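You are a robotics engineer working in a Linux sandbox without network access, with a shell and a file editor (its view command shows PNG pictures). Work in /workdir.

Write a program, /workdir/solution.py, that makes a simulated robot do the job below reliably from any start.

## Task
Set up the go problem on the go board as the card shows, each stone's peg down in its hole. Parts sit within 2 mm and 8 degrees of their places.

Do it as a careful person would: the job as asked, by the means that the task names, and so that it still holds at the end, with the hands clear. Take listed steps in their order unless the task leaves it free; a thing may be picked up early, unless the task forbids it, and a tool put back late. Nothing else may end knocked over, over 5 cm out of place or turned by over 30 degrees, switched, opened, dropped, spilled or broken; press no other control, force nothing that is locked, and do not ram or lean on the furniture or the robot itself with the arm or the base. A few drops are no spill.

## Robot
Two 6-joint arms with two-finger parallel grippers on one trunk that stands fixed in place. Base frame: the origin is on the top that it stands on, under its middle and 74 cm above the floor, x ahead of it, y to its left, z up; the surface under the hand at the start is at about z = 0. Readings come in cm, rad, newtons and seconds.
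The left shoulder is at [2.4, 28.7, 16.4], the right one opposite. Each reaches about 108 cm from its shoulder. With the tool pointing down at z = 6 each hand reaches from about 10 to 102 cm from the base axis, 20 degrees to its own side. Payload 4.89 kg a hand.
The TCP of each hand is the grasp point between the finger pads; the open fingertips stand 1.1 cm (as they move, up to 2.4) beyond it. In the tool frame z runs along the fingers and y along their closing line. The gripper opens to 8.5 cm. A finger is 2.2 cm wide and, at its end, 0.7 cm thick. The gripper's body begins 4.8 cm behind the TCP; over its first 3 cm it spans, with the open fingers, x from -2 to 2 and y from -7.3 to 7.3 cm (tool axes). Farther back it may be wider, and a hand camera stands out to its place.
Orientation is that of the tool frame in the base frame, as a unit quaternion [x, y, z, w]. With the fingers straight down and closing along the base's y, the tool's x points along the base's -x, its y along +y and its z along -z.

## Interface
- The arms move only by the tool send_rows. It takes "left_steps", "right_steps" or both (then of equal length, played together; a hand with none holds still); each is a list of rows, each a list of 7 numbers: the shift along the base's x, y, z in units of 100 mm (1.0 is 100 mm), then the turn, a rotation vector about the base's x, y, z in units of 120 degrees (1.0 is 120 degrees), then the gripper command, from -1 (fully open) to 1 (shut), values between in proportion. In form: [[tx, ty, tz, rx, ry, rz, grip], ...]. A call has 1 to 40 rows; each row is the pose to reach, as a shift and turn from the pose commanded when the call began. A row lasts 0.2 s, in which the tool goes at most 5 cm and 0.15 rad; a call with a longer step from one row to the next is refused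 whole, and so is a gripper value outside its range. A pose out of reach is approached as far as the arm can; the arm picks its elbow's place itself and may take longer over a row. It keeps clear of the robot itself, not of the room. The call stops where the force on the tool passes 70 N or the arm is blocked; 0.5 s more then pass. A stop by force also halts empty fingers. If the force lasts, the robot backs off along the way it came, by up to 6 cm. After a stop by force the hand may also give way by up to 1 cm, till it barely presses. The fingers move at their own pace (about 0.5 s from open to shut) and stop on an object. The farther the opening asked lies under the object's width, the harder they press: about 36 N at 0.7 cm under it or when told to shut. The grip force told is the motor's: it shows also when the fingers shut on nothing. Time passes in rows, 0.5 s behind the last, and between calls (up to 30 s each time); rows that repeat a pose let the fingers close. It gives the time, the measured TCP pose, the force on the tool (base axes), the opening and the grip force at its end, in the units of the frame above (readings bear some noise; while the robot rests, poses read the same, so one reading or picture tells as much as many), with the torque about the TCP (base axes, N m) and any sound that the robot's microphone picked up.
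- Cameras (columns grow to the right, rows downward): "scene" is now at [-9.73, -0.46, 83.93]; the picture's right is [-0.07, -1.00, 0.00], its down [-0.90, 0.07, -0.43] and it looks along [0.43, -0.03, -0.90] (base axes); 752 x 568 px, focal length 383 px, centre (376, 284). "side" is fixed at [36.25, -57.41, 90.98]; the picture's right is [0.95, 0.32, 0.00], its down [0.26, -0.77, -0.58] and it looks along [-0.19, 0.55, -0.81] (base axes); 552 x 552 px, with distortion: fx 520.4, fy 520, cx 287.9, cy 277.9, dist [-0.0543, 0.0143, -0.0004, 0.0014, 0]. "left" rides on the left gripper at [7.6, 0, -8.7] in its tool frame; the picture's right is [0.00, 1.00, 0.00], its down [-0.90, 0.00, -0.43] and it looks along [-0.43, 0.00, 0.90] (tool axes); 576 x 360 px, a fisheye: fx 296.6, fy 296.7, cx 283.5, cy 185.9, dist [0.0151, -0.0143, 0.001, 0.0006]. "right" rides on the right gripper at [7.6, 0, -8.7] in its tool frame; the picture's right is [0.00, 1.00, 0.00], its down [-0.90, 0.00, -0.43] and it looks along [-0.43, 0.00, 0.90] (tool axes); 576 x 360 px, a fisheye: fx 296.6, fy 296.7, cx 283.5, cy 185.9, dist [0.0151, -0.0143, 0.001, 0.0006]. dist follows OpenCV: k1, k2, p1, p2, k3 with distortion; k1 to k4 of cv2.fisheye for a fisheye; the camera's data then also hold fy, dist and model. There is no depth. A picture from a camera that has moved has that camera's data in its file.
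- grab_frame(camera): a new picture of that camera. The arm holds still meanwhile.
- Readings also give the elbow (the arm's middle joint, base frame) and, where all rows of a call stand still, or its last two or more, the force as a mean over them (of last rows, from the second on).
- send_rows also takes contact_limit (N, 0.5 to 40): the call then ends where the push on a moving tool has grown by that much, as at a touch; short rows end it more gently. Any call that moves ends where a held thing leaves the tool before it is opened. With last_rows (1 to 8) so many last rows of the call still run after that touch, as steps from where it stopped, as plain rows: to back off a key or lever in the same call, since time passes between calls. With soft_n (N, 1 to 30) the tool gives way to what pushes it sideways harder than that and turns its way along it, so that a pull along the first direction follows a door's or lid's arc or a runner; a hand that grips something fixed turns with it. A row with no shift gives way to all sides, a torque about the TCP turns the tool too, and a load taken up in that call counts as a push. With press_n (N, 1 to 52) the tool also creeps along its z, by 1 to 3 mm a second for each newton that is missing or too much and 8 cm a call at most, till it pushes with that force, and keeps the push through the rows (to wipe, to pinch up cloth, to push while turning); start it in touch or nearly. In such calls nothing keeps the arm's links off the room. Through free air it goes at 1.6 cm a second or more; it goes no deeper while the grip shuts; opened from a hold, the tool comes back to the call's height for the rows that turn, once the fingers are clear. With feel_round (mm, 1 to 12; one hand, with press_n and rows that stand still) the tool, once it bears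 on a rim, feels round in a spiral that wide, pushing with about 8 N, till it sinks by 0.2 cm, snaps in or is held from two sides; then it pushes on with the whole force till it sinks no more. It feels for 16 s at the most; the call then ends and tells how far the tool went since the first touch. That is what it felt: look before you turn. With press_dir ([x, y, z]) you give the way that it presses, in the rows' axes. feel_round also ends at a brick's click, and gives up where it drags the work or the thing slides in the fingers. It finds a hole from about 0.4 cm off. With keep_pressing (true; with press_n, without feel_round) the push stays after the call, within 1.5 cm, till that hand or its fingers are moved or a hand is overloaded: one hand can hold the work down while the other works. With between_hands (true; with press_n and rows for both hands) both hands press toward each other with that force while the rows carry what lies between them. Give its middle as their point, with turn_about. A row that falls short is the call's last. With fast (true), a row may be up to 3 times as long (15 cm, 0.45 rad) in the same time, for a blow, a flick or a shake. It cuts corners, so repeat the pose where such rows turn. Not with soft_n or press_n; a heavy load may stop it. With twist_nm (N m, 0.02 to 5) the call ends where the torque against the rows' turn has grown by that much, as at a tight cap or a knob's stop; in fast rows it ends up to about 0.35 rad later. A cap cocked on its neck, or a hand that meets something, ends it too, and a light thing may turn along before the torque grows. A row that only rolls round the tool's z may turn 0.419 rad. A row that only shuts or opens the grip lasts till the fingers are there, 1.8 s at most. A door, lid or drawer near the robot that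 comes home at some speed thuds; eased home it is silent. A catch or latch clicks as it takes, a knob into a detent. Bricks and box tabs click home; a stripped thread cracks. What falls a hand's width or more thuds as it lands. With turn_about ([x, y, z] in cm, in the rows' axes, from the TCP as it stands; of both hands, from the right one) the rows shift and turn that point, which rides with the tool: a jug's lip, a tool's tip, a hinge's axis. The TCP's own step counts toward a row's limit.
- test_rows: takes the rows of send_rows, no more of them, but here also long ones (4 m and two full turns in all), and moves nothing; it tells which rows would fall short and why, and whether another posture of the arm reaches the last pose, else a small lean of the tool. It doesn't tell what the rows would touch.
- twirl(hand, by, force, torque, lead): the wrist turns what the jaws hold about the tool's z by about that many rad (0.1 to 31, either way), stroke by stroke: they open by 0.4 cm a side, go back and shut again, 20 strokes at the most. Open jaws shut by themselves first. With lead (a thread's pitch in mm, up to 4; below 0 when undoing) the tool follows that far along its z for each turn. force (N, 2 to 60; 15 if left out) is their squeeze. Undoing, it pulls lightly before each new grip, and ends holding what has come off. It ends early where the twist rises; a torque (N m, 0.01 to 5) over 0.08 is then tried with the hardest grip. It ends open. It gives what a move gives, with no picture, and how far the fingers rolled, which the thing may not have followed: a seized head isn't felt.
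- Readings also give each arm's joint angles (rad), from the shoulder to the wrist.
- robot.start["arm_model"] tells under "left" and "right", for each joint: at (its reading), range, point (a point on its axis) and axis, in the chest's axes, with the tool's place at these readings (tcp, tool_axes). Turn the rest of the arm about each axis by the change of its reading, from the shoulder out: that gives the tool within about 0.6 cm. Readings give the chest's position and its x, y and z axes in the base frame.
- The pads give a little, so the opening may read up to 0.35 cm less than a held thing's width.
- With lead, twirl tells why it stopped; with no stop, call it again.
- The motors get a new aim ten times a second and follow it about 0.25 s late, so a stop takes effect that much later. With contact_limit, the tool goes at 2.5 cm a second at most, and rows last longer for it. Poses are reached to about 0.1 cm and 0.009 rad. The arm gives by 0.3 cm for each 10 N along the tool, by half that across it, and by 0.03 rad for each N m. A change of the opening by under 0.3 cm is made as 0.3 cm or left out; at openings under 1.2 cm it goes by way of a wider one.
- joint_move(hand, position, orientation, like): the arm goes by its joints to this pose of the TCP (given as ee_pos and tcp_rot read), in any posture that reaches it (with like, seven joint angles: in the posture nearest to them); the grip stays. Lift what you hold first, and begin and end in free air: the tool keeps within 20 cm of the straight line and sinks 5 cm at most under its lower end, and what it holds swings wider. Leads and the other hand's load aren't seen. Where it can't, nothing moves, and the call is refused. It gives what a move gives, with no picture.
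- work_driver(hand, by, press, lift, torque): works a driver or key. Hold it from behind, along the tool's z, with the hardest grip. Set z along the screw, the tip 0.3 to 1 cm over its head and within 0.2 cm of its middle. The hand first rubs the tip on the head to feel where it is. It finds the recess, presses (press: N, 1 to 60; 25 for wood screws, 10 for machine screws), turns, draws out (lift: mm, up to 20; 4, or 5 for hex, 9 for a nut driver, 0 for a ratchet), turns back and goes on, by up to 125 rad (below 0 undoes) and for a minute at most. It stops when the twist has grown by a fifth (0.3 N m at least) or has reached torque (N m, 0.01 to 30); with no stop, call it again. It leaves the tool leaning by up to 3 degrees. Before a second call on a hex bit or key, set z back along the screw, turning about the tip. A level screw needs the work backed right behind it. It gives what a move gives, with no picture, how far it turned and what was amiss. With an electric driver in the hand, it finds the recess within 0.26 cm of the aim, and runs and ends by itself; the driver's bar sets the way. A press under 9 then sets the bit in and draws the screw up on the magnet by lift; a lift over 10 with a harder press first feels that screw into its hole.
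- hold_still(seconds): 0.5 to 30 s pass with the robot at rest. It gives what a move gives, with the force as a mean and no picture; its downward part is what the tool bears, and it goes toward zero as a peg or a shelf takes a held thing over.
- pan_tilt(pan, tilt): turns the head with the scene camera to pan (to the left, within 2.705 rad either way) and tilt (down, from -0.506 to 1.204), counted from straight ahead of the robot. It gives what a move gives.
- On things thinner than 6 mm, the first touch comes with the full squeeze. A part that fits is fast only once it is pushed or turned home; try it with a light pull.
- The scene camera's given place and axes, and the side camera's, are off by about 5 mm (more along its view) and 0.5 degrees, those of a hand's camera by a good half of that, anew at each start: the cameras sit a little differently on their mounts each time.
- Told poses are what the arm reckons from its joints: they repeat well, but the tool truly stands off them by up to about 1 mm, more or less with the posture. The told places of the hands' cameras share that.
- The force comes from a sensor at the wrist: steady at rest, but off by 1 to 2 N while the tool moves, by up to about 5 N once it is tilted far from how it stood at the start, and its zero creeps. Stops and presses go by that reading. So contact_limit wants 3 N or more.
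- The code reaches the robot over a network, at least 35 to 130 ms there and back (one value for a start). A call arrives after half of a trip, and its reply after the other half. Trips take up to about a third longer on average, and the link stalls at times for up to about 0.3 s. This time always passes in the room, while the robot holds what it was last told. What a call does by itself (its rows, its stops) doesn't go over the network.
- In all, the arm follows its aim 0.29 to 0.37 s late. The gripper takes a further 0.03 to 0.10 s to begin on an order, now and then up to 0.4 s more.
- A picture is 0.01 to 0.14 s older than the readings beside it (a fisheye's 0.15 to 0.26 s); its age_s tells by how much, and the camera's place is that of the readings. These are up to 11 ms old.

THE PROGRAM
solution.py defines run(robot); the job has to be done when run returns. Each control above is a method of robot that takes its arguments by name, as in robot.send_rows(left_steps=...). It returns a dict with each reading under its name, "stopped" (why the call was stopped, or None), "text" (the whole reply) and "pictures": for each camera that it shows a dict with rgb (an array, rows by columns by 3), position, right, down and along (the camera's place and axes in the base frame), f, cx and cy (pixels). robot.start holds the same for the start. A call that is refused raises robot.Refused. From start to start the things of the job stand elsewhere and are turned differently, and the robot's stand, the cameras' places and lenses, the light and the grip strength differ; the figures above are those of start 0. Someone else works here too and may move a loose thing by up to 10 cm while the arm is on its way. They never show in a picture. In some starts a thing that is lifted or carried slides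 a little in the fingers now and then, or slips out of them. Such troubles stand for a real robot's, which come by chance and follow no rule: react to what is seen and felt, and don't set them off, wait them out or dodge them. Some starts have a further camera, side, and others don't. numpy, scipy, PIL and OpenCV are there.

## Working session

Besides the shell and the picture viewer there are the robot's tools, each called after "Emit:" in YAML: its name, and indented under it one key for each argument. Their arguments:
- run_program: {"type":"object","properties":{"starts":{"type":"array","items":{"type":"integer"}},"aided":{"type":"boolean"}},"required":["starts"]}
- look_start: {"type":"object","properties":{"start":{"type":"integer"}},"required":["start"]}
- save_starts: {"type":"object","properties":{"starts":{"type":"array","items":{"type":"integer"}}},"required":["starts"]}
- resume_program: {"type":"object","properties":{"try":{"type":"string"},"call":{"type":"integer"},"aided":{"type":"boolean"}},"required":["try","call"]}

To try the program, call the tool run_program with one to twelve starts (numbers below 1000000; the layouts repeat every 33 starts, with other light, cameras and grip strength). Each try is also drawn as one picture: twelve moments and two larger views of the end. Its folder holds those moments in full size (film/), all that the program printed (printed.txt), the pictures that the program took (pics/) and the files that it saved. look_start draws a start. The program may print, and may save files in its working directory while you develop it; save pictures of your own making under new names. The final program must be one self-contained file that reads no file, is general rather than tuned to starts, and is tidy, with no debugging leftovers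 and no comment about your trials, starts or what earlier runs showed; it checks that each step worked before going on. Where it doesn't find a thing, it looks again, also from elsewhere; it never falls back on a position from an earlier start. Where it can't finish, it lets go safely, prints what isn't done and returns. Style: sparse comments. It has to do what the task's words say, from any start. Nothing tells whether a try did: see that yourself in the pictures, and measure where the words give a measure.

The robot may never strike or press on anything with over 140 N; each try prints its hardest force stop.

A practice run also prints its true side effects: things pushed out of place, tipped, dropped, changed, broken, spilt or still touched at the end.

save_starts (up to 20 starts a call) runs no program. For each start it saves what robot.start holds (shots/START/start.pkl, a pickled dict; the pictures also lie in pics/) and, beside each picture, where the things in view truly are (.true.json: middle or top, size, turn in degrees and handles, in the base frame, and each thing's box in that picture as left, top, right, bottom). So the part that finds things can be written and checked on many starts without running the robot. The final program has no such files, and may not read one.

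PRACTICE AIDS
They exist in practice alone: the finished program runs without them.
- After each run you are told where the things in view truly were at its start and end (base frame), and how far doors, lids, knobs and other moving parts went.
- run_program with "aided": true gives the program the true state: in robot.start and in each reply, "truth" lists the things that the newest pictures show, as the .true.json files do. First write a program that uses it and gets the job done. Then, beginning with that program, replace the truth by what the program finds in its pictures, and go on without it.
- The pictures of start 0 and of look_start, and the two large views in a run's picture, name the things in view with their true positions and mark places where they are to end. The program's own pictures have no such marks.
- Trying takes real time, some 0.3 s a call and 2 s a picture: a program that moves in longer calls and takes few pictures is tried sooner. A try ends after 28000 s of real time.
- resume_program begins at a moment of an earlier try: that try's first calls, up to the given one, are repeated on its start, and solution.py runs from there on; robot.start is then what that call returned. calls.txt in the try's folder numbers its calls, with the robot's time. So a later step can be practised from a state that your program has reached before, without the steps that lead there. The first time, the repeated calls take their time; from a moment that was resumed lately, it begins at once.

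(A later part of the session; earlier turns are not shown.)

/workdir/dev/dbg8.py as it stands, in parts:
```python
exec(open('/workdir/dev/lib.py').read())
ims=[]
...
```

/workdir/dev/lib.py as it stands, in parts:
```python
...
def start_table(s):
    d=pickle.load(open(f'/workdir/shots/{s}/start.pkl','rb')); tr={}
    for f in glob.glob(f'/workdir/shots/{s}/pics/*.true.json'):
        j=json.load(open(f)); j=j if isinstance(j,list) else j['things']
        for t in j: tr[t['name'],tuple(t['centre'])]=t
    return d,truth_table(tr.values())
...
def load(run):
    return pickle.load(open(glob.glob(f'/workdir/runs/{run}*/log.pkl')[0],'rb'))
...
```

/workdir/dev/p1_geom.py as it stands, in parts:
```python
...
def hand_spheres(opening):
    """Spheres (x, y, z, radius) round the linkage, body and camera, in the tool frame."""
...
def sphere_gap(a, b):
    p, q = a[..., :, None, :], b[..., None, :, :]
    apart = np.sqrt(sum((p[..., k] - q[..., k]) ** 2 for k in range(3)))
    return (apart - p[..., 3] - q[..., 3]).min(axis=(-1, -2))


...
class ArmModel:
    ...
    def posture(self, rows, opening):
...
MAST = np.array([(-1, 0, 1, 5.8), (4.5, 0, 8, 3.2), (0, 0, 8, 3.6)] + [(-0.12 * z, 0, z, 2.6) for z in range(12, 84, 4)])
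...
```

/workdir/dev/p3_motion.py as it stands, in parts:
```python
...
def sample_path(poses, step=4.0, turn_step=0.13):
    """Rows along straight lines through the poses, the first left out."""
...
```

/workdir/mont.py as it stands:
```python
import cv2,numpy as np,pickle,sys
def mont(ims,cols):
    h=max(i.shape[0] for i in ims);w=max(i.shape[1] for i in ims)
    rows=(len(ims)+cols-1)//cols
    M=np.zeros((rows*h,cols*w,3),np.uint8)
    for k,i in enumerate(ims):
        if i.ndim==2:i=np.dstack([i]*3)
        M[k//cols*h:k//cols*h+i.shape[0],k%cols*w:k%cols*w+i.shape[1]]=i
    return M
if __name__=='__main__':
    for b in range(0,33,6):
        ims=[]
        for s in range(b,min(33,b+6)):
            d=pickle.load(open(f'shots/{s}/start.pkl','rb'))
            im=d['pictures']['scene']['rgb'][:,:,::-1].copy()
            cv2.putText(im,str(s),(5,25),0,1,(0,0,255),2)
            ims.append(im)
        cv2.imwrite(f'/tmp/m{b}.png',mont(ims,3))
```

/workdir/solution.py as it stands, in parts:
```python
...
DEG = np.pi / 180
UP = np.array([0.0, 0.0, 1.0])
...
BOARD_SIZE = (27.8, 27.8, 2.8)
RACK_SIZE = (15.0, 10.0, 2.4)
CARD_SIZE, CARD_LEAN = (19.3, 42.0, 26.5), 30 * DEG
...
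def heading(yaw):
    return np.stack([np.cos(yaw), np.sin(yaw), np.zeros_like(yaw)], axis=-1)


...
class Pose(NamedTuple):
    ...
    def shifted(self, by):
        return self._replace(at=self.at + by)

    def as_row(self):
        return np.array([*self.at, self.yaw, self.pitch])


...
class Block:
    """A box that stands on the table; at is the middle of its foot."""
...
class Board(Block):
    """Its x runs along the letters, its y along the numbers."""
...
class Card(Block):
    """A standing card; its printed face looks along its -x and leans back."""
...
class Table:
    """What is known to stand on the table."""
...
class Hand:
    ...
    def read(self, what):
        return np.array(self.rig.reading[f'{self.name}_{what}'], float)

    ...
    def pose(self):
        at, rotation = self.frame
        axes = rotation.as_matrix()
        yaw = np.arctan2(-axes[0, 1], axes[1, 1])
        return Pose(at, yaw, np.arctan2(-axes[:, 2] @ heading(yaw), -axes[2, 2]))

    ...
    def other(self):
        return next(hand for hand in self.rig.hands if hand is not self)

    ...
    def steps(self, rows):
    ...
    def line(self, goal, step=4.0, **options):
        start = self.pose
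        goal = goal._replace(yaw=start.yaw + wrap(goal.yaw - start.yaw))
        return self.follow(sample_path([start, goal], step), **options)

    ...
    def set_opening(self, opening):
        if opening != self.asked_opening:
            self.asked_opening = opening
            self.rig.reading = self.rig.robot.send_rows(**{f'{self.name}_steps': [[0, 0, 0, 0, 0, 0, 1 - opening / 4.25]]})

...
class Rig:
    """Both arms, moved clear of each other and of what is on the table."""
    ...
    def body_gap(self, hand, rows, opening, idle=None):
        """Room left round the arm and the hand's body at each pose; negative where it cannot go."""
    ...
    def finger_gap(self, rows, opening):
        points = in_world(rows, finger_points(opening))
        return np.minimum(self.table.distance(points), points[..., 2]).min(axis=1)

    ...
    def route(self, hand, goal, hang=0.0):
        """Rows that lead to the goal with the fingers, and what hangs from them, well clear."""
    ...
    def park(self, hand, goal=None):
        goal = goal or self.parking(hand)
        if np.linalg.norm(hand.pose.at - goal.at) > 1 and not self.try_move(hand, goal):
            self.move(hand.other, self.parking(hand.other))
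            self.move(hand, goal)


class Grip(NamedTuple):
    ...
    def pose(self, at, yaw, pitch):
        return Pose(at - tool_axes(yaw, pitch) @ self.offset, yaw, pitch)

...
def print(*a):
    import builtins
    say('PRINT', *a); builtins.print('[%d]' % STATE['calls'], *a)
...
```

```bash
cd /workdir; ls runs/010_start0 | head -30; head -c 6000 runs/010_start0/calls.txt; echo; wc runs/010_start0/events.txt; grep -v "^ *$" runs/010_start0/events.txt | cut -c1-220 | head -120
```

```text
calls.txt
events.txt
film
film.png
log.pkl
pics
printed.txt
solution.py
1 1.2 s send_rows
2 2.8 s send_rows
3 2.9 s test_rows
4 5.3 s send_rows
5 5.4 s test_rows
6 8.2 s send_rows
7 8.3 s grab_frame
8 8.7 s test_rows
9 12.0 s send_rows
10 12.1 s grab_frame
11 12.7 s test_rows
12 14.5 s send_rows
13 14.6 s grab_frame
14 15.2 s test_rows
15 17.7 s send_rows
16 17.8 s grab_frame
17 18.1 s test_rows
18 21.7 s send_rows
19 21.8 s grab_frame
20 22.0 s test_rows
21 26.0 s send_rows
22 26.1 s grab_frame
23 26.3 s test_rows
24 29.9 s send_rows
25 30.0 s grab_frame
26 30.4 s test_rows
27 33.2 s send_rows
28 33.3 s grab_frame
29 33.7 s test_rows
30 37.1 s send_rows
31 37.2 s grab_frame
32 37.7 s test_rows
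33 37.8 s test_rows
34 37.9 s test_rows
35 38.0 s test_rows
36 38.1 s test_rows
37 38.2 s test_rows
38 43.0 s send_rows
39 43.1 s grab_frame
40 43.6 s test_rows
41 47.4 s send_rows
42 47.5 s grab_frame
43 47.9 s test_rows
44 50.5 s send_rows
45 50.6 s test_rows
46 54.4 s send_rows
47 54.5 s grab_frame
48 54.7 s test_rows
49 57.5 s send_rows
50 57.6 s grab_frame
51 57.8 s test_rows
52 61.8 s send_rows
53 61.9 s grab_frame
54 62.1 s test_rows
55 65.7 s send_rows
56 65.8 s grab_frame
57 66.0 s test_rows
58 68.8 s send_rows
59 68.9 s grab_frame
60 69.3 s test_rows
61 69.6 s test_rows
62 69.7 s test_rows
63 69.8 s test_rows
64 73.2 s send_rows
65 73.3 s grab_frame
66 73.7 s test_rows
67 76.3 s send_rows
68 76.4 s grab_frame
69 76.9 s test_rows
70 80.3 s send_rows
71 80.4 s grab_frame
72 82.0 s send_rows
73 82.2 s test_rows
74 84.4 s send_rows
75 84.5 s grab_frame
76 84.8 s test_rows
77 89.4 s send_rows
78 89.5 s grab_frame
79 90.8 s test_rows
80 92.2 s send_rows
81 92.3 s grab_frame
82 93.5 s send_rows
83 96.5 s send_rows
84 98.5 s send_rows
85 100.2 s send_rows
86 100.3 s test_rows
87 103.0 s send_rows
88 103.0 s grab_frame
89 103.4 s test_rows
90 107.6 s send_rows
91 108.6 s send_rows
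92 111.4 s send_rows
93 112.6 s send_rows
94 114.4 s send_rows
95 114.5 s test_rows
96 116.5 s send_rows
97 116.6 s grab_frame
98 117.1 s test_rows
99 120.9 s send_rows
100 121.0 s grab_frame
101 121.5 s test_rows
102 126.7 s send_rows
103 129.1 s send_rows
104 130.5 s send_rows
105 130.6 s test_rows
106 130.7 s test_rows
107 130.8 s test_rows
108 130.9 s test_rows
109 131.1 s test_rows
110 131.1 s test_rows
111 131.2 s test_rows
112 131.3 s test_rows
113 131.5 s test_rows
114 131.6 s test_rows
115 131.7 s test_rows
116 131.8 s test_rows
117 131.9 s test_rows
118 132.0 s test_rows
119 132.1 s test_rows
120 132.2 s test_rows
121 135.6 s send_rows
122 135.7 s grab_frame
123 136.2 s test_rows
124 136.2 s test_rows
125 136.4 s test_rows
126 136.5 s test_rows
127 136.6 s test_rows
128 136.7 s test_rows
129 140.9 s send_rows
130 141.0 s grab_frame
131 143.2 s test_rows
132 146.8 s send_rows
133 146.9 s grab_frame
134 148.2 s send_rows
135 151.1 s send_rows
136 152.9 s send_rows
137 154.7 s send_rows
138 154.8 s test_rows
139 160.1 s send_rows
140 160.2 s grab_frame
141 161.4 s send_rows
142 162.4 s send_rows
143 164.4 s send_rows
144 165.6 s send_rows
145 166.6 s send_rows
146 168.3 s send_rows
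147 169.5 s send_rows
148 170.5 s send_rows
149 172.9 s send_rows
150 174.1 s send_rows
151 175.9 s send_rows
152 176.0 s grab_frame
153 176.3 s test_rows
154 178.1 s send_rows
155 178.2 s grab_frame
156 178.6 s test_rows
157 183.2 s send_rows
158 183.3 s grab_frame
159 184.4 s test_rows
160 187.8 s send_rows
161 187.9 s grab_frame
162 189.2 s send_rows
163 192.2 s send_rows
164 194.1 s send_rows
165 195.8 s send_rows
166 195.9 s test_rows
167 198.9 s send_rows
168 199.0 s grab_frame
169 199.4 s test_rows
170 202.8 s send_rows
171 203.8 s send_rows
172 206.8 s send_rows
173 208.0 s send_rows
174 209.8 s send_rows
175 209.9 s test_rows
176 211.9 s send_rows
177 212.1 s grab_frame
178 212.4 s test_rows
179 216.2 s send_rows
180 216.3 s grab_frame
181 216.8 s test_rows
182 219.8 s send_rows
183 219.9 s grab_frame
184 220.3 s test_rows
185 224.9 s send_rows
186 225.0 s grab_frame
187 226.2 s test_rows
188 227.6 s send_rows
189 227.7 s grab_frame
190 228.9 s send_rows
191 231.9 s send_rows
192 233.8 s send_rows
193 235.6 s send_rows
194 235.7 s test_rows
195 237.5 s send_rows
196 237.6 s grab_frame
197 238.0 s test_rows
198 240.8 s send_rows
199 241.8 s send_rows
200 244.8 s send_rows
201 246.0 s send_rows
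202 247.8 s send_rows
203 247.9 s test_rows
204 249.9 s send_rows
205 250.0 s grab_frame
206 250.4 s test_rows
207 253.4 s send_rows
208 253.5 s grab_frame
209 254.0 s test_rows
210 256.6 s send_rows
211 256.9 s grab_frame
212 257.2 s test_rows
213 261.8 s send_rows
214 261.9 s grab_frame
215 263.1 s test_rows
216 264.5 s send_rows
217 264.6 s grab_frame
218 265.9 s send_rows
219 268.9 s send_rows
220 270.8 s send_rows
221 272.6 s send_rows
222 272.7 s test_rows
223 274.5 s send_rows
224 274.6 s grab_frame
225 275.8 s send_rows
226 276.8 s send_rows
227 279.6 s send_rows
228 280.8 s send_rows
229 282.6 s send_rows
230 282.7 s grab_frame
231 283.1 s test_rows
232 287.1 s send_rows
233 287.2 s test_rows
234 287.3 s test_rows
235 287.4 s test_rows
236 287.5 s test_rows
237 287.6 s test_rows
238 287.7 s test_rows
239 287.8 s test_rows
240 287.9 s test_rows
241 288.0 s test_rows
242 288.1 s test_rows
243 288.2 s test_rows
244 288.4 s test_rows
245 288.5 s test_rows
246 288.6 s test_rows
247 288.7 s test_rows
248 288.8 s test_rows
249 288.9 s test_rows
250 289.0 s test_rows
251 289.1 s test_rows
252 289.2 s test_rows
253 289.3 s test_rows
254 289.4 s test_rows
255 289.5 s test_rows
256 289.6 s test_rows
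257 289.7 s test_rows
258 289.8 s test_rows
259 289.9 s test_rows
260 290.1 s test_rows
261 290.2 s test_rows
262 290.3 s test_rows
263 290.4 s test_rows
264 290.5 s test_rows
265 290.6 s test_rows
266 290.7 s test_rows
267 290.8 s test_rows
268 290.9 s test_rows
269 291.0 s test_rows
270 291.1 s test_rows
271 291.2 s test_rows
272 291.4 s test_rows
273 291.5 s test_rows
274 294.1 s send_rows
275 294.2 s grab_frame
276 294.6 s test_rows
277 298.4 s send_rows
278 298.5 s grab_frame
279 299.1 s test_rows
280 302.2 s s
  386  6077 33102 runs/010_start0/events.txt
[71/19] prepared 10 2 white [16.61  5.64  1.1 ] t0 y0 cellNone n2
     black [27.71 16.59  1.1 ] t0 y0 cellNone n1
     black [16.54 26.1   1.1 ] t0 y0 cellNone n2
     black [25.24 25.2   1.1 ] t0 y0 cellNone n3
     black [33.48 17.42  1.1 ] t0 y0 cellNone n2
     black [24.64 39.45  1.1 ] t0 y0 cellNone n2
     white [ 14.84 -23.     1.1 ] t0 y0 cellNone n1
     white [ 36.08 -23.26   1.1 ] t0 y0 cellNone n3
     white [ 20.34 -36.81   1.1 ] t0 y0 cellNone n2
     white [ 24.39 -37.41   1.1 ] t0 y0 cellNone n3
[72/19] measure right white [ 36.08 -23.26   1.1 ] t0 y0 cellNone
[78/21]   fits 0:0.75 49:0.47 180:0.38 90:0.36
[78/21]   is white [ 36.18 -23.26   1.3 ] t0 y0 cellNone 2 truth white [36.2, -23.3, 1.1] t0
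[78/21]   plan c0.3 right idle25 y120 p0 off[0.   0.   1.99] h1.0 o3.2 -> (2, 3) y157 p0 o3.2 s0.15
[85/22]   picked at [ 36.16 -23.26   1.3 ] op 2.08
[94/23] PRINT Trying again: the hole is not where it was.
[104/25] measure left black [24.64 39.45  1.1 ] t0 y0 cellNone
[130/27]   fits 0:0.52 49:0.39 180:0.30 90:0.29
[130/27]   is black [24.71 39.35  1.3 ] t0 y0 cellNone 2 truth black [24.7, 39.3, 1.1] t0
[130/27]   plan c1.6 left idle25 y172 p-14 off[0.55 0.   1.99] h1.0 o3.2 -> (1, 1) y30 p-14 o3.2 s0.27
[137/28]   picked at [24.69 39.37  1.3 ] op 2.08
[140/29]   held [25.32  6.52  7.65] truth black [25.5, 6.6, 7.4] t0 op 2.08
[143/29]   stop stopped in row 7 (left hand): the force on the tool changed by as much as was asked; the commanded pose now lies on the row's line, as far along as the tool got {}
[143/29]   peck [ 0.1  -0.2   0.91] F [ 0.02 -0.36  0.5 ]
[146/29]   stop stopped in row 6 (left hand): the force on the tool changed by as much as was asked; the commanded pose now lies on the row's line, as far along as the tool got {}
[146/29]   peck [ 0.22 -0.03  0.89] F [-0.15 -0.26  0.7 ]
[149/29]   peck [-0.22  0.02  0.24] F [ 0.86 -0.5   0.  ]
[152/30]   left black [25.25  6.63  3.22] t0 y0 cell(1, 1) truth black [25.3, 6.6, 3.0] t0
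[152/30] measure left white [16.5   5.93  1.1 ] t0 y0 cellNone
[158/32]   fits 0:0.75 49:0.49 180:0.41 90:0.35
[158/32]   is white [16.48  5.85  1.3 ] t0 y0 cellNone 2 truth white [16.5, 5.9, 1.1] t0
[158/32]   plan c0.4 left idle25 y-14 p0 off[0.   0.   1.99] h1.0 o3.2 -> (2, 3) y-74 p0 o3.2 s0.15
[165/33]   picked at [16.5   5.85  1.3 ] op 2.08
[174/34] PRINT Trying again: the hole is not where it was.
[180/36] measure left black [33.48 17.42  1.1 ] t0 y0 cellNone
[186/38]   fits 0:0.55 49:0.40 180:0.36 90:0.28
[186/38]   is black [33.51 17.56  1.3 ] t0 y0 cellNone 2 truth black [33.5, 17.6, 1.1] t0
[186/38]   plan c0.3 left idle25 y60 p0 off[0.   0.   1.99] h1.0 o3.2 -> (1, 3) y45 p0 o3.2 s0.15
[193/39]   picked at [33.51 17.56  1.3 ] op 2.08
[202/40] PRINT Trying again: the hole is not where it was.
[208/42] measure left black [27.51 16.77  1.1 ] t0 y0 cellNone
[214/44]   fits 0:0.60 49:0.41 180:0.36 90:0.30
[214/44]   is black [27.49 16.57  1.3 ] t0 y0 cellNone 2 truth black [27.5, 16.6, 1.1] t0
[214/44]   plan c0.3 left idle25 y-59 p0 off[0.   0.   1.99] h1.0 o3.2 -> (1, 3) y-67 p0 o3.2 s0.15
[221/45]   picked at [27.51 16.55  1.3 ] op 2.08
[224/46]   held [30.62  6.5   7.69] truth black [30.7, 6.5, 7.4] t0 op 2.08
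[227/46]   peck [-0.03 -0.03  0.16] F [-1.52  1.29 -0.1 ]
[230/47]   left black [30.83  6.6   3.21] t0 y0 cell(1, 3) truth black [30.8, 6.7, 3.0] t0
[232/47] measure right white [ 24.39 -37.41   1.1 ] t0 y0 cellNone
[272/47] PRINT Trying again: the right camera cannot see [ 24. -37.].
[278/49] measure right white [ 14.84 -23.     1.1 ] t0 y0 cellNone
[284/51]   fits 0:0.70 49:0.42 180:0.34 90:0.34
[284/51]   is white [ 14.79 -22.74   1.3 ] t0 y0 cellNone 2 truth white [14.8, -22.8, 1.1] t0
[284/51]   plan c1.1 right idle25 y75 p7 off[0.3  0.   2.19] h0.8 o3.2 -> (1, 5) y127 p7 o3.2 s0.12
[291/52]   picked at [ 14.79 -22.72   1.3 ] op 2.08
[300/53] PRINT Trying again: the hole is not where it was.
[309/55] measure left black [25.21 25.4   1.1 ] t0 y0 cellNone
[315/57]   fits 0:0.57 49:0.45 180:0.39 90:0.34
[315/57]   is black [25.03 25.22  1.3 ] t0 y0 cellNone 2 truth black [25.0, 25.2, 1.1] t0
[315/57]   plan c1.4 left idle25 y7 p7 off[-0.55  0.    1.99] h1.0 o3.2 -> (3, 2) y75 p7 o3.2 s0.21
[322/58]   picked at [25.05 25.22  1.3 ] op 2.08
[331/59] PRINT Trying again: the hole is not where it was.
[339/61] measure right white [ 20.34 -36.81   1.1 ] t0 y0 cellNone
[346/63]   fits 0:0.59 49:0.31 180:0.26 90:0.24
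[346/63]   is white [ 20.47 -36.8    1.3 ] t0 y0 cellNone 2 truth white [20.5, -36.8, 1.1] t0
[346/63]   plan c1.8 right idle25 y210 p-21 off[0.3  0.   2.19] h0.8 o3.2 -> (1, 5) y-44 p-21 o3.2 s0.22
[353/64]   picked at [ 20.41 -36.8    1.3 ] op 2.08
[356/65]   held [36.31  6.51  7.75] truth white [36.2, 6.6, 7.5] t0 op 2.08
[359/65]   stop stopped in row 8 (right hand): the force on the tool changed by as much as was asked; the commanded pose now lies on the row's line, as far along as the tool got {}
[359/65]   peck [0.06 0.   0.69] F [ 2.61 -0.23  0.8 ]
[362/65]   stop stopped in row 7 (right hand): the force on the tool changed by as much as was asked; the commanded pose now lies on the row's line, as far along as the tool got {}
[362/65]   peck [ 0.17 -0.02  0.62] F [ 1.91 -0.08  0.5 ]
[365/65]   stop stopped in row 6 (right hand): the force on the tool changed by as much as was asked; the commanded pose now lies on the row's line, as far along as the tool got {}
[365/65]   peck [-0.29  0.02  0.94] F [ 0.7  -0.57  1.1 ]
[368/65]   stop stopped in row 6 (right hand): the force on the tool changed by as much as was asked; the commanded pose now lies on the row's line, as far along as the tool got {}
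[368/65]   peck [0.45 0.06 0.86] F [ 1.27 -1.    0.6 ]
[371/65]   stop stopped in row 6 (right hand): the force on the tool changed by as much as was asked; the commanded pose now lies on the row's line, as far along as the tool got {}
[371/65]   peck [-0.41 -0.02  0.92] F [ 1.48 -0.36  1.1 ]
[374/65]   stop stopped in row 6 (right hand): the force on the tool changed by as much as was asked; the commanded pose now lies on the row's line, as far along as the tool got {}
[374/65]   peck [0.13 0.06 0.65] F [ 2.4  -1.43 -0.2 ]
[377/65]   stop stopped in row 6 (right hand): the force on the tool changed by as much as was asked; the commanded pose now lies on the row's line, as far along as the tool got {}
[377/65]   peck [-0.1  -0.11  0.9 ] F [ 1.48 -0.5   0.8 ]
[383/65]   peck [ 41.47 -21.77  -1.84] F [ 0.13 -1.13 -0.8 ]
[385/65] PRINT Trying again: the peg does not find the hole.
[393/67] measure left black [16.72 26.06  1.1 ] t0 y0 cellNone
[438/68] PRINT Trying again: the arm fell short.
[446/70] measure right white [ 49.87 -52.09   1.1 ] t0 y0 cellNone
[452/72]   fits 0:0.75 49:0.48 180:0.39 90:0.36
[452/72]   is white [ 49.98 -52.01   1.3 ] t0 y0 cellNone 2 truth white [50.0, -52.0, 1.1] t0
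[452/72]   plan c0.3 right idle25 y90 p0 off[0.   0.   1.99] h1.0 o3.2 -> (1, 5) y165 p0 o3.2 s0.15
[457/73]   peck [ 51.35 -32.24  -2.06] F [ 0.77 -1.07 -0.1 ]
[459/73]   picked at [ 49.96 -52.01   1.3 ] op 2.08
[462/74]   held [36.39  6.7   7.74] truth white [36.4, 6.7, 7.5] t0 op 2.08
[465/74]   peck [0.03 0.   0.17] F [ 0.17 -0.26  0.3 ]
[468/75]   left white [36.43  6.68  3.25] t0 y0 cell(1, 5) truth white [36.4, 6.6, 3.0] t0
[471/75] measure left black [42.06 52.08  1.1 ] t0 y0 cellNone
[477/77]   fits 0:0.65 49:0.48 180:0.44 90:0.36
[477/77]   is black [41.96 52.06  1.3 ] t0 y0 cellNone 2 truth black [41.9, 52.1, 1.1] t0
[477/77]   plan c0.3 left idle25 y-89 p0 off[0.   0.   1.99] h1.0 o3.2 -> (3, 2) y187 p0 o3.2 s0.15
[484/78]   picked at [41.96 52.04  1.3 ] op 2.08
[487/79]   held [27.99  0.99  7.71] truth black [28.1, 1.0, 7.5] t0 op 2.08
[490/79]   stop stopped in row 8 (left hand): the force on the tool changed by as much as was asked; the commanded pose now lies on the row's line, as far along as the tool got {}
[490/79]   peck [0.05 0.01 0.59] F [ 1.35 -0.48 -0.3 ]
[493/79]   stop stopped in row 7 (left hand): the force on the tool changed by as much as was asked; the commanded pose now lies on the row's line, as far along as the tool got {}
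[493/79]   peck [0.15 0.   0.57] F [ 0.88 -0.22 -1.1 ]
[496/79]   stop stopped in row 6 (left hand): the force on the tool changed by as much as was asked; the commanded pose now lies on the row's line, as far along as the tool got {}
[496/79]   peck [-0.22  0.01  0.85] F [ 0.52  0.13 -0.1 ]
[499/79]   stop stopped in row 6 (left hand): the force on the tool changed by as much as was asked; the commanded pose now lies on the row's line, as far along as the tool got {}
[499/79]   peck [0.43 0.02 0.86] F [0.58 0.53 0.  ]
[502/79]   stop stopped in row 6 (left hand): the force on the tool changed by as much as was asked; the commanded pose now lies on the row's line, as far along as the tool got {}
[502/79]   peck [-0.42 -0.05  0.86] F [0.6  0.73 0.  ]
[505/79]   stop stopped in row 6 (left hand): the force on the tool changed by as much as was asked; the commanded pose now lies on the row's line, as far along as the tool got {}
[505/79]   peck [-0.05  0.18  0.78] F [ 0.38 -0.15 -0.3 ]
[508/79]   stop stopped in row 7 (left hand): the force on the tool changed by as much as was asked; the commanded pose now lies on the row's line, as far along as the tool got {}
[508/79]   peck [ 0.05 -0.09  0.58] F [ 1.55  1.   -1.4 ]
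[514/79]   peck [-20.66 -48.75  -1.85] F [ 0.75  0.3  -0.9 ]
[516/79] PRINT Trying again: the peg does not find the hole.
[525/81] measure right black [  3.74 -16.84   1.1 ] t0 y0 cellNone
[528/82] PRINT Trying again: the stone is no longer there.
[534/84] measure right white [ 50.05 -37.74   1.1 ] t0 y0 cellNone
```

```bash
cd /workdir; cat > dev/probe.py <<'E'
import pickle,time
def run(robot):
    T=Table()
    for t in robot.start['truth']:
        at=np.array([*t['centre'][:2],0.]); yaw=t['yaw']*DEG
        if t['name']=='go board': T.board=Board(at,yaw,BOARD_SIZE)
        if 'card' in t['name']: T.card=Card(at,yaw+np.pi/2,CARD_SIZE)
        if 'rack' in t['name']: T.racks.append(Block(at,yaw,RACK_SIZE))
    rig=Rig(robot,T); out=[]; rng=np.random.default_rng(0)
    for h in rig.hands: h.line(h.pose.shifted(max(42-h.pose.at[2],0)*UP),settle=0)
    for h in rig.hands: rig.park(h); h.set_opening(3.2)
    def in_reach(hand,rows):
        t0=time.time()
        try: text=robot.test_rows(**hand.steps(rows))['text']
        except robot.Refused as e: text='REFUSED short '+str(e)
        out.append(dict(hand=hand.name,start=hand.pose.as_row(),rows=rows,text=text,dt=time.time()-t0,joints=hand.read('joint angles'),other=hand.other.pose.as_row(),goal=True))
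        return 'short' not in text
    for h in rig.hands[::-1]:
        n=0
        while n<170:
            r=rng.uniform(14,40); a=rng.uniform(-110,80)*DEG*h.model.side
            at=h.model.base*[1,1,0]+r*heading(a)+rng.uniform(2,11)*UP
            if at[0]<5 or abs(at[1])>60: continue
            g=Pose(at,rng.uniform(-np.pi,np.pi),rng.choice([0,0,0,15,-15,-30,30,45,56,-45])*DEG)
            if rig.body_gap(h,g.as_row()[None],3.2)[0]<0 or rig.finger_gap(g.as_row()[None],3.2)[0]<0.1: continue
            asked=[]
            def once(hand,rows):
                asked.append(1)
                return in_reach(hand,rows) or len(asked)>=2
            rig.in_reach=once
            rig.route(h,g); n+=1
    pickle.dump(out,open('probe.pkl','wb'))
    print(len(out),sum('short' in o['text'] for o in out),np.mean([o['dt'] for o in out]))
E
cat dev/p[1-5]*.py dev/probe.py > solution.py; python3 -c "import solution"
```

```text
(no output)
```

Emit:
run_program:
  starts: [0]
  aided: true

```text
start 0: the program ran to its end; ended at 52 s after 359 calls; force stops 0; side effects: none; picture: runs/011_start0/film.png
truly, at the start (base frame, cm): go board middle [33.7, -1.7, 1.4], turned -90.0 degrees; black go stone middle [33.5, 17.6, 1.1], turned -110.0 degrees; black go stone middle [24.7, 39.3, 1.1], turned -167.0 degrees; black go stone middle [27.5, 16.6, 1.1], turned 142.0 degrees; black go stone middle [16.7, 26.1, 1.1], turned -7.0 degrees; black go stone middle [25.0, 25.2, 1.1], turned 91.0 degrees; white go stone middle [24.5, -37.4, 1.1], turned -167.0 degrees; white go stone middle [36.2, -23.3, 1.1], turned -111.0 degrees; white go stone middle [20.5, -36.8, 1.1], turned -147.0 degrees; white go stone middle [14.8, -22.8, 1.1], turned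 104.0 degrees; white go stone middle [16.5, 5.9, 1.1], turned -83.0 degrees; go problem card middle [60.4, -1.2, 13.3], turned -91.0 degrees; stone rack middle [25.5, -26.0, 1.2], turned -90.0 degrees; stone rack middle [31.2, 32.3, 1.2], turned -89.0 degrees
truly, at the end (base frame, cm): go board middle [33.7, -1.7, 1.4], turned -90.0 degrees; black go stone middle [33.5, 17.6, 1.1], turned -110.0 degrees; black go stone middle [24.7, 39.3, 1.1], turned -167.0 degrees; black go stone middle [27.5, 16.6, 1.1], turned 142.0 degrees; black go stone middle [16.7, 26.1, 1.1], turned -7.0 degrees; black go stone middle [25.0, 25.2, 1.1], turned 91.0 degrees; white go stone middle [24.5, -37.4, 1.1], turned -167.0 degrees; white go stone middle [36.2, -23.3, 1.1], turned -111.0 degrees; white go stone middle [20.5, -36.8, 1.1], turned -147.0 degrees; white go stone middle [14.8, -22.8, 1.1], turned 104.0 degrees; white go stone middle [16.5, 5.9, 1.1], turned -83.0 degrees
351 19 0.3948908775959939
```

```bash
cd /workdir; cat > dev/dbg9.py <<'E'
exec(open('/workdir/dev/lib.py').read())
O=pickle.load(open('runs/011_start0/probe.pkl','rb'))
d,T=start_table(0)
class R: start=d
rig=Rig(R,T)
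print(O[0]['text'][:300])
for o in O:
    if 'short' in o['text']:
        h=rig.hands[o['hand']=='right']
        p=h.model.posture(o['rows'],3.2)
        g=o['rows'][-1]
        print(o['hand'],len(o['rows']),g[:3],np.round(g[3:]/DEG),'r%.0f'%np.linalg.norm((g[:3]-h.model.base)[:2]),'wt',p.wrist_turn[-1].round(2),'gap',sphere_gap(p.hand,p.root)[-1].round(1), sphere_gap(p.limb[:,-8:],p.root)[-1].round(1),sphere_gap(p.hand,p.limb[:,:13])[-1].round(1), o['text'][:330].replace('\n',' '))
E
python3 dev/dbg9.py
```

```text
every row is in reach
right 5 [ 18.31 -58.86   4.44] [ 62. -30.] r21 wt 2.94 gap 5.4 9.1 8.3 right hand would fall short: row 4, 5 (row 4: the arm would meet the robot's body; short by 2.6 cm and 0.087 rad; another posture of the arm reaches the last pose)
right 4 [ 16.66 -55.59   9.35] [-131.   56.] r17 wt -0.08 gap 1.3 12.6 8.3 right hand would fall short: row 4 (row 4: the arm would meet the robot's body; short by 11.6 cm and 0.541 rad; no clear posture reaches the last pose from here; it does with the tool turned by [0.105, 0.105, 0.209] rad about the base axes)
right 8 [ 16.66 -55.59   9.35] [-131.   56.] r17 wt -0.08 gap 1.3 12.6 8.3 right hand would fall short: row 7, 8 (row 7: the arm would meet the robot's body; short by 1.6 cm and 0.0 rad; no clear posture reaches the last pose from here; it does with the tool turned by [0.105, 0.105, 0.209] rad about the base axes)
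right 4 [ 21.56 -59.34   6.22] [ 20. -15.] r23 wt 2.13 gap 3.1 4.7 8.1 right hand would fall short: row 4 (row 4: the arm would meet the robot's body; short by 4.0 cm and 0.07 rad; another posture of the arm reaches the last pose)
right 7 [ 21.56 -59.34   6.22] [ 20. -15.] r23 wt 2.13 gap 3.1 4.7 8.1 right hand would fall short: row 7 (row 7: the arm would meet the robot's body; short by 5.2 cm and 0.0 rad; another posture of the arm reaches the last pose)
right 6 [ 14.87 -25.55   9.55] [-100.    0.] r19 wt -2.03 gap 0.5 6.0 8.3 right hand would fall short: row 6 (row 6: the arm would meet the robot's body; short by 7.7 cm and 0.0 rad; no clear posture reaches the last pose from here; it does with the tool turned by [-0.209, -0.157, 0.0] rad about the base axes)
right 6 [ 14.87 -25.55   9.55] [-100.    0.] r19 wt -2.03 gap 0.5 6.0 8.3 right hand would fall short: row 6 (row 6: the arm would meet the robot's body; short by 7.7 cm and 0.0 rad; no clear posture reaches the last pose from here; it does with the tool turned by [-0.209, -0.157, 0.0] rad about the base axes)
left 5 [11.9  55.58  2.38] [131.  56.] r15 wt -0.0 gap 1.7 10.0 8.3 left hand would fall short: row 4, 5 (row 4: the arm would meet the robot's body; short by 7.6 cm and 0.297 rad; another posture of the arm reaches the last pose)
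left 8 [11.9  55.58  2.38] [131.  56.] r15 wt -0.0 gap 1.7 10.0 8.3 left hand would fall short: row 7, 8 (row 7: the arm would meet the robot's body; short by 2.0 cm and 0.0 rad; another posture of the arm reaches the last pose)
left 4 [26.4  31.82  6.33] [17.  0.] r23 wt 0.14 gap 1.8 4.6 8.3 left hand would fall short: row 4 (row 4: the arm would meet the robot's body; short by 0.5 cm and 0.0 rad; no clear posture reaches the last pose from here; it does with the tool turned by [-0.087, 0.244, 0.0] rad about the base axes)
left 6 [26.4  31.82  6.33] [17.  0.] r23 wt 0.14 gap 1.8 4.6 8.3 left hand would fall short: row 6 (row 6: the arm would meet the robot's body; short by 1.0 cm and 0.0 rad; no clear posture reaches the last pose from here; it does with the tool turned by [-0.087, 0.244, 0.0] rad about the base axes)
left 6 [13.51 16.86  5.96] [-173.  -45.] r26 wt -2.8 gap 10.0 13.8 7.9 left hand would fall short: row 4, 5, 6 (row 4: the arm would meet the robot's body; short by 0.4 cm and 0.017 rad; another posture of the arm reaches the last pose)
left 8 [25.57 39.05  7.37] [-105.  -45.] r20 wt -2.93 gap 2.6 10.4 8.1 left hand would fall short: row 8 (row 8: the arm would meet the robot's body; short by 6.6 cm and 0.0 rad; another posture of the arm reaches the last pose)
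left 8 [25.57 39.05  7.37] [-105.  -45.] r20 wt -2.93 gap 2.6 10.4 8.1 left hand would fall short: row 8 (row 8: the arm would meet the robot's body; short by 6.6 cm and 0.0 rad; another posture of the arm reaches the last pose)
left 4 [24.41 50.34  3.61] [74. 15.] r20 wt 0.09 gap 0.7 5.5 8.3 left hand would fall short: row 4 (row 4: the arm would meet the robot's body; short by 2.0 cm and 0.035 rad; no clear posture reaches the last pose from here; it does with the tool turned by [-0.244, 0.07, 0.0] rad about the base axes)
left 6 [24.41 50.34  3.61] [74. 15.] r20 wt 0.09 gap 0.7 5.5 8.3 left hand would fall short: row 6 (row 6: the arm would meet the robot's body; short by 5.1 cm and 0.0 rad; no clear posture reaches the last pose from here; it does with the tool turned by [-0.244, 0.07, 0.0] rad about the base axes)
left 5 [22.68 27.32 11.  ] [-113.  -15.] r22 wt -2.24 gap 1.7 8.7 8.1 left hand would fall short: row 5 (row 5: the arm would meet the robot's body; short by 3.5 cm and 0.192 rad; no clear posture reaches the last pose from here; it does with the tool turned by [0.105, 0.227, -0.07] rad about the base axes)
left 8 [22.68 27.32 11.  ] [-113.  -15.] r22 wt -2.24 gap 1.7 8.7 8.1 left hand would fall short: row 8 (row 8: the arm would meet the robot's body; short by 4.7 cm and 0.0 rad; no clear posture reaches the last pose from here; it does with the tool turned by [0.105, 0.227, -0.07] rad about the base axes)
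left 6 [ 7.44 14.66  3.13] [25. 56.] r27 wt 0.43 gap 5.3 6.8 7.5 left hand would fall short: row 5, 6 (row 5: the arm would meet the robot's body; short by 4.1 cm and 0.07 rad; another posture of the arm reaches the last pose)
```

```bash
cd /workdir; cat > dev/dbg9.py <<'E'
exec(open('/workdir/dev/lib.py').read())
O=pickle.load(open('runs/011_start0/probe.pkl','rb'))
d,T=start_table(0)
class R: start=d
rig=Rig(R,T)
L=[]
for o in O:
    h=rig.hands[o['hand']=='right']
    rows=sample_path([Pose(r[:3],*r[3:]) for r in [o['start'],*o['rows']]],1.5,0.1)
    p=h.model.posture(rows,3.2)
    a,b=p.hand[:,:,None],p.root[:,None]
    G=np.linalg.norm(a[...,:3]-b[...,:3],axis=-1)-a[...,3]-b[...,3]
    k,i,j=np.unravel_index(G.argmin(),G.shape)
    mv=np.concatenate([p.limb,p.hand],1)
    L.append((G.min(),'short' in o['text'],i,j,k==len(rows)-1,sphere_gap(p.limb[:,-8:],p.root).min(),sphere_gap(mv,MAST).min(),sphere_gap(p.limb[:,6:13],p.root[:,:8]).min(),o['rows'][-1]))
for l in sorted(L,key=lambda l:l[0]):
    if l[0]<3.3 or l[1] or l[6]<2.5 or l[5]<5.2: print('%.1f'%l[0],'SHORT' if l[1] else '  ok ',l[2],l[3],l[4],'wrist %.1f mast %.1f fore %.1f'%l[5:8],l[8][:3].round(0),np.round(l[8][3:]/DEG))
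print(hand_spheres(3.2)[20:])
E
python3 dev/dbg9.py
```

```text
0.5 SHORT 12 7 True wrist 6.0 mast 11.9 fore 5.9 [ 15. -26.  10.] [-100.    0.]
0.5 SHORT 12 7 True wrist 6.0 mast 11.9 fore 5.9 [ 15. -26.  10.] [-100.    0.]
0.7 SHORT 21 7 False wrist 5.5 mast 6.4 fore 5.8 [24. 50.  4.] [74. 15.]
0.7 SHORT 21 7 True wrist 5.5 mast 9.1 fore 5.8 [24. 50.  4.] [74. 15.]
0.8 SHORT 8 7 False wrist 12.6 mast 16.6 fore 12.9 [ 17. -56.   9.] [-131.   56.]
0.8 SHORT 8 7 False wrist 12.6 mast 14.6 fore 12.9 [ 17. -56.   9.] [-131.   56.]
0.8   ok  21 7 True wrist 5.7 mast 11.8 fore 5.7 [ 28. -46.   4.] [-104.   30.]
0.8 SHORT 7 7 False wrist 12.4 mast 4.3 fore 12.9 [14. 17.  6.] [-173.  -45.]
0.8 SHORT 21 7 False wrist 10.0 mast 13.4 fore 10.9 [12. 56.  2.] [131.  56.]
1.6   ok  21 5 True wrist 9.4 mast 9.7 fore 9.8 [ 22. -37.  11.] [11. 15.]
1.7 SHORT 21 7 True wrist 10.0 mast 16.4 fore 11.0 [12. 56.  2.] [131.  56.]
1.7 SHORT 12 7 True wrist 8.7 mast 10.1 fore 9.0 [23. 27. 11.] [-113.  -15.]
1.7 SHORT 12 7 True wrist 8.7 mast 10.0 fore 9.0 [23. 27. 11.] [-113.  -15.]
1.8 SHORT 21 7 True wrist 4.6 mast 11.7 fore 4.9 [26. 32.  6.] [17.  0.]
1.8 SHORT 21 7 True wrist 4.6 mast 12.4 fore 4.9 [26. 32.  6.] [17.  0.]
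1.8   ok  5 7 False wrist 6.8 mast 9.4 fore 7.6 [ 7. 15.  3.] [25. 56.]
2.1   ok  5 7 False wrist 4.8 mast 9.8 fore 4.9 [ 23. -16.   7.] [108. -45.]
2.1 SHORT 7 7 False wrist 10.4 mast 8.3 fore 10.9 [26. 39.  7.] [-105.  -45.]
2.1 SHORT 7 7 False wrist 10.4 mast 8.3 fore 10.9 [26. 39.  7.] [-105.  -45.]
2.2 SHORT 1 7 False wrist 6.8 mast 9.7 fore 7.6 [ 7. 15.  3.] [25. 56.]
2.3   ok  21 6 True wrist 11.1 mast 9.6 fore 11.6 [21. 42.  9.] [24. 30.]
2.3   ok  21 7 False wrist 5.8 mast 11.6 fore 6.0 [10. 21.  8.] [16.  0.]
2.3 SHORT 0 7 False wrist 9.1 mast 2.9 fore 9.9 [ 18. -59.   4.] [ 62. -30.]
2.4 SHORT 5 7 False wrist 4.7 mast 7.9 fore 4.7 [ 22. -59.   6.] [ 20. -15.]
2.5 SHORT 5 7 False wrist 4.7 mast 3.5 fore 4.7 [ 22. -59.   6.] [ 20. -15.]
2.5   ok  23 6 True wrist 6.7 mast 11.5 fore 7.1 [ 20. -38.   4.] [-190.  -30.]
2.6   ok  23 6 True wrist 9.5 mast 11.7 fore 9.8 [16. 28. 10.] [158. -15.]
2.9   ok  12 7 False wrist 6.5 mast 11.7 fore 6.8 [10. 21.  9.] [-118.    0.]
3.0   ok  1 7 False wrist 10.9 mast 14.3 fore 11.4 [19. 23.  7.] [43. 56.]
3.6   ok  21 7 True wrist 4.5 mast 12.5 fore 5.1 [26. 28.  5.] [1. 0.]
4.6   ok  21 7 True wrist 4.3 mast 7.8 fore 4.5 [26. 43. 10.] [ 88. -15.]
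5.7   ok  21 6 True wrist 3.9 mast 11.5 fore 4.8 [ 31. -37.   3.] [-15.   0.]
5.9   ok  12 7 True wrist 4.2 mast 10.3 fore 4.5 [ 30. -50.   5.] [-129.   15.]
7.1   ok  21 6 False wrist 5.1 mast 4.1 fore 6.3 [11.  8.  5.] [-82. -15.]
7.8   ok  24 7 True wrist 4.2 mast 11.9 fore 4.7 [12. 18. 10.] [-204.   15.]
8.5   ok  12 5 False wrist 10.1 mast 1.1 fore 11.0 [  6. -17.   6.] [-37. -45.]
8.7   ok  5 7 False wrist 5.1 mast 14.9 fore 5.6 [26. 13.  9.] [81. 45.]
9.1   ok  12 7 True wrist 3.9 mast 14.5 fore 4.6 [ 38. -49.   8.] [-153.   30.]
10.8   ok  1 6 False wrist 16.6 mast 0.4 fore 18.1 [  9. -20.   6.] [107.  45.]
11.0   ok  12 5 False wrist 4.1 mast 5.5 fore 5.6 [ 6. 14.  6.] [-194.   45.]
11.0   ok  21 7 False wrist 10.0 mast 1.7 fore 11.5 [11.  7.  6.] [-12. -15.]
11.1   ok  12 5 True wrist 4.4 mast 10.9 fore 5.3 [23. 60. 10.] [-58.  30.]
13.0   ok  0 7 False wrist 16.6 mast 0.9 fore 18.2 [ 9. -4. 10.] [201. -15.]
13.9   ok  24 7 True wrist 4.6 mast 13.6 fore 5.8 [35. 51.  6.] [-109.   15.]
15.2   ok  12 6 False wrist 15.5 mast 1.4 fore 17.2 [13. -7.  3.] [-95. -15.]
15.8   ok  12 3 True wrist 5.2 mast 16.5 fore 6.8 [36. 45. 10.] [-104.   56.]
17.0   ok  7 5 False wrist 19.7 mast 0.9 fore 21.4 [ 8. -7. 10.] [-87. -45.]
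17.1   ok  21 7 False wrist 16.5 mast 2.0 fore 18.4 [12.  3. 10.] [9. 0.]
[[  2.    0.  -10.6   2.2]
 [  8.2   0.   -9.8   2.2]
 [  5.2   0.  -11.2   1.4]
 [ -4.7   0.   -9.6   2.2]
 [ -4.7   0.  -11.2   2.2]]
```

```bash
cd /workdir; cat mont.py; python3 - <<'E'
import cv2,glob,numpy as np
ims=[]
for s in (13,8,18,23,5,30):
    f=glob.glob(f'shots/{s}/pics/*scene.png')[0]; im=cv2.imread(f); im=cv2.resize(im,(500,378)); cv2.putText(im,str(s),(5,25),0,1,(0,0,255),2); ims.append(im)
cv2.imwrite('/tmp/a.png',np.vstack([np.hstack(ims[:3]),np.hstack(ims[3:])]))
E
```

```text
import cv2,numpy as np,pickle,sys
def mont(ims,cols):
    h=max(i.shape[0] for i in ims);w=max(i.shape[1] for i in ims)
    rows=(len(ims)+cols-1)//cols
    M=np.zeros((rows*h,cols*w,3),np.uint8)
    for k,i in enumerate(ims):
        if i.ndim==2:i=np.dstack([i]*3)
        M[k//cols*h:k//cols*h+i.shape[0],k%cols*w:k%cols*w+i.shape[1]]=i
    return M
if __name__=='__main__':
    for b in range(0,33,6):
        ims=[]
        for s in range(b,min(33,b+6)):
            d=pickle.load(open(f'shots/{s}/start.pkl','rb'))
            im=d['pictures']['scene']['rgb'][:,:,::-1].copy()
            cv2.putText(im,str(s),(5,25),0,1,(0,0,255),2)
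            ims.append(im)
        cv2.imwrite(f'/tmp/m{b}.png',mont(ims,3))
```

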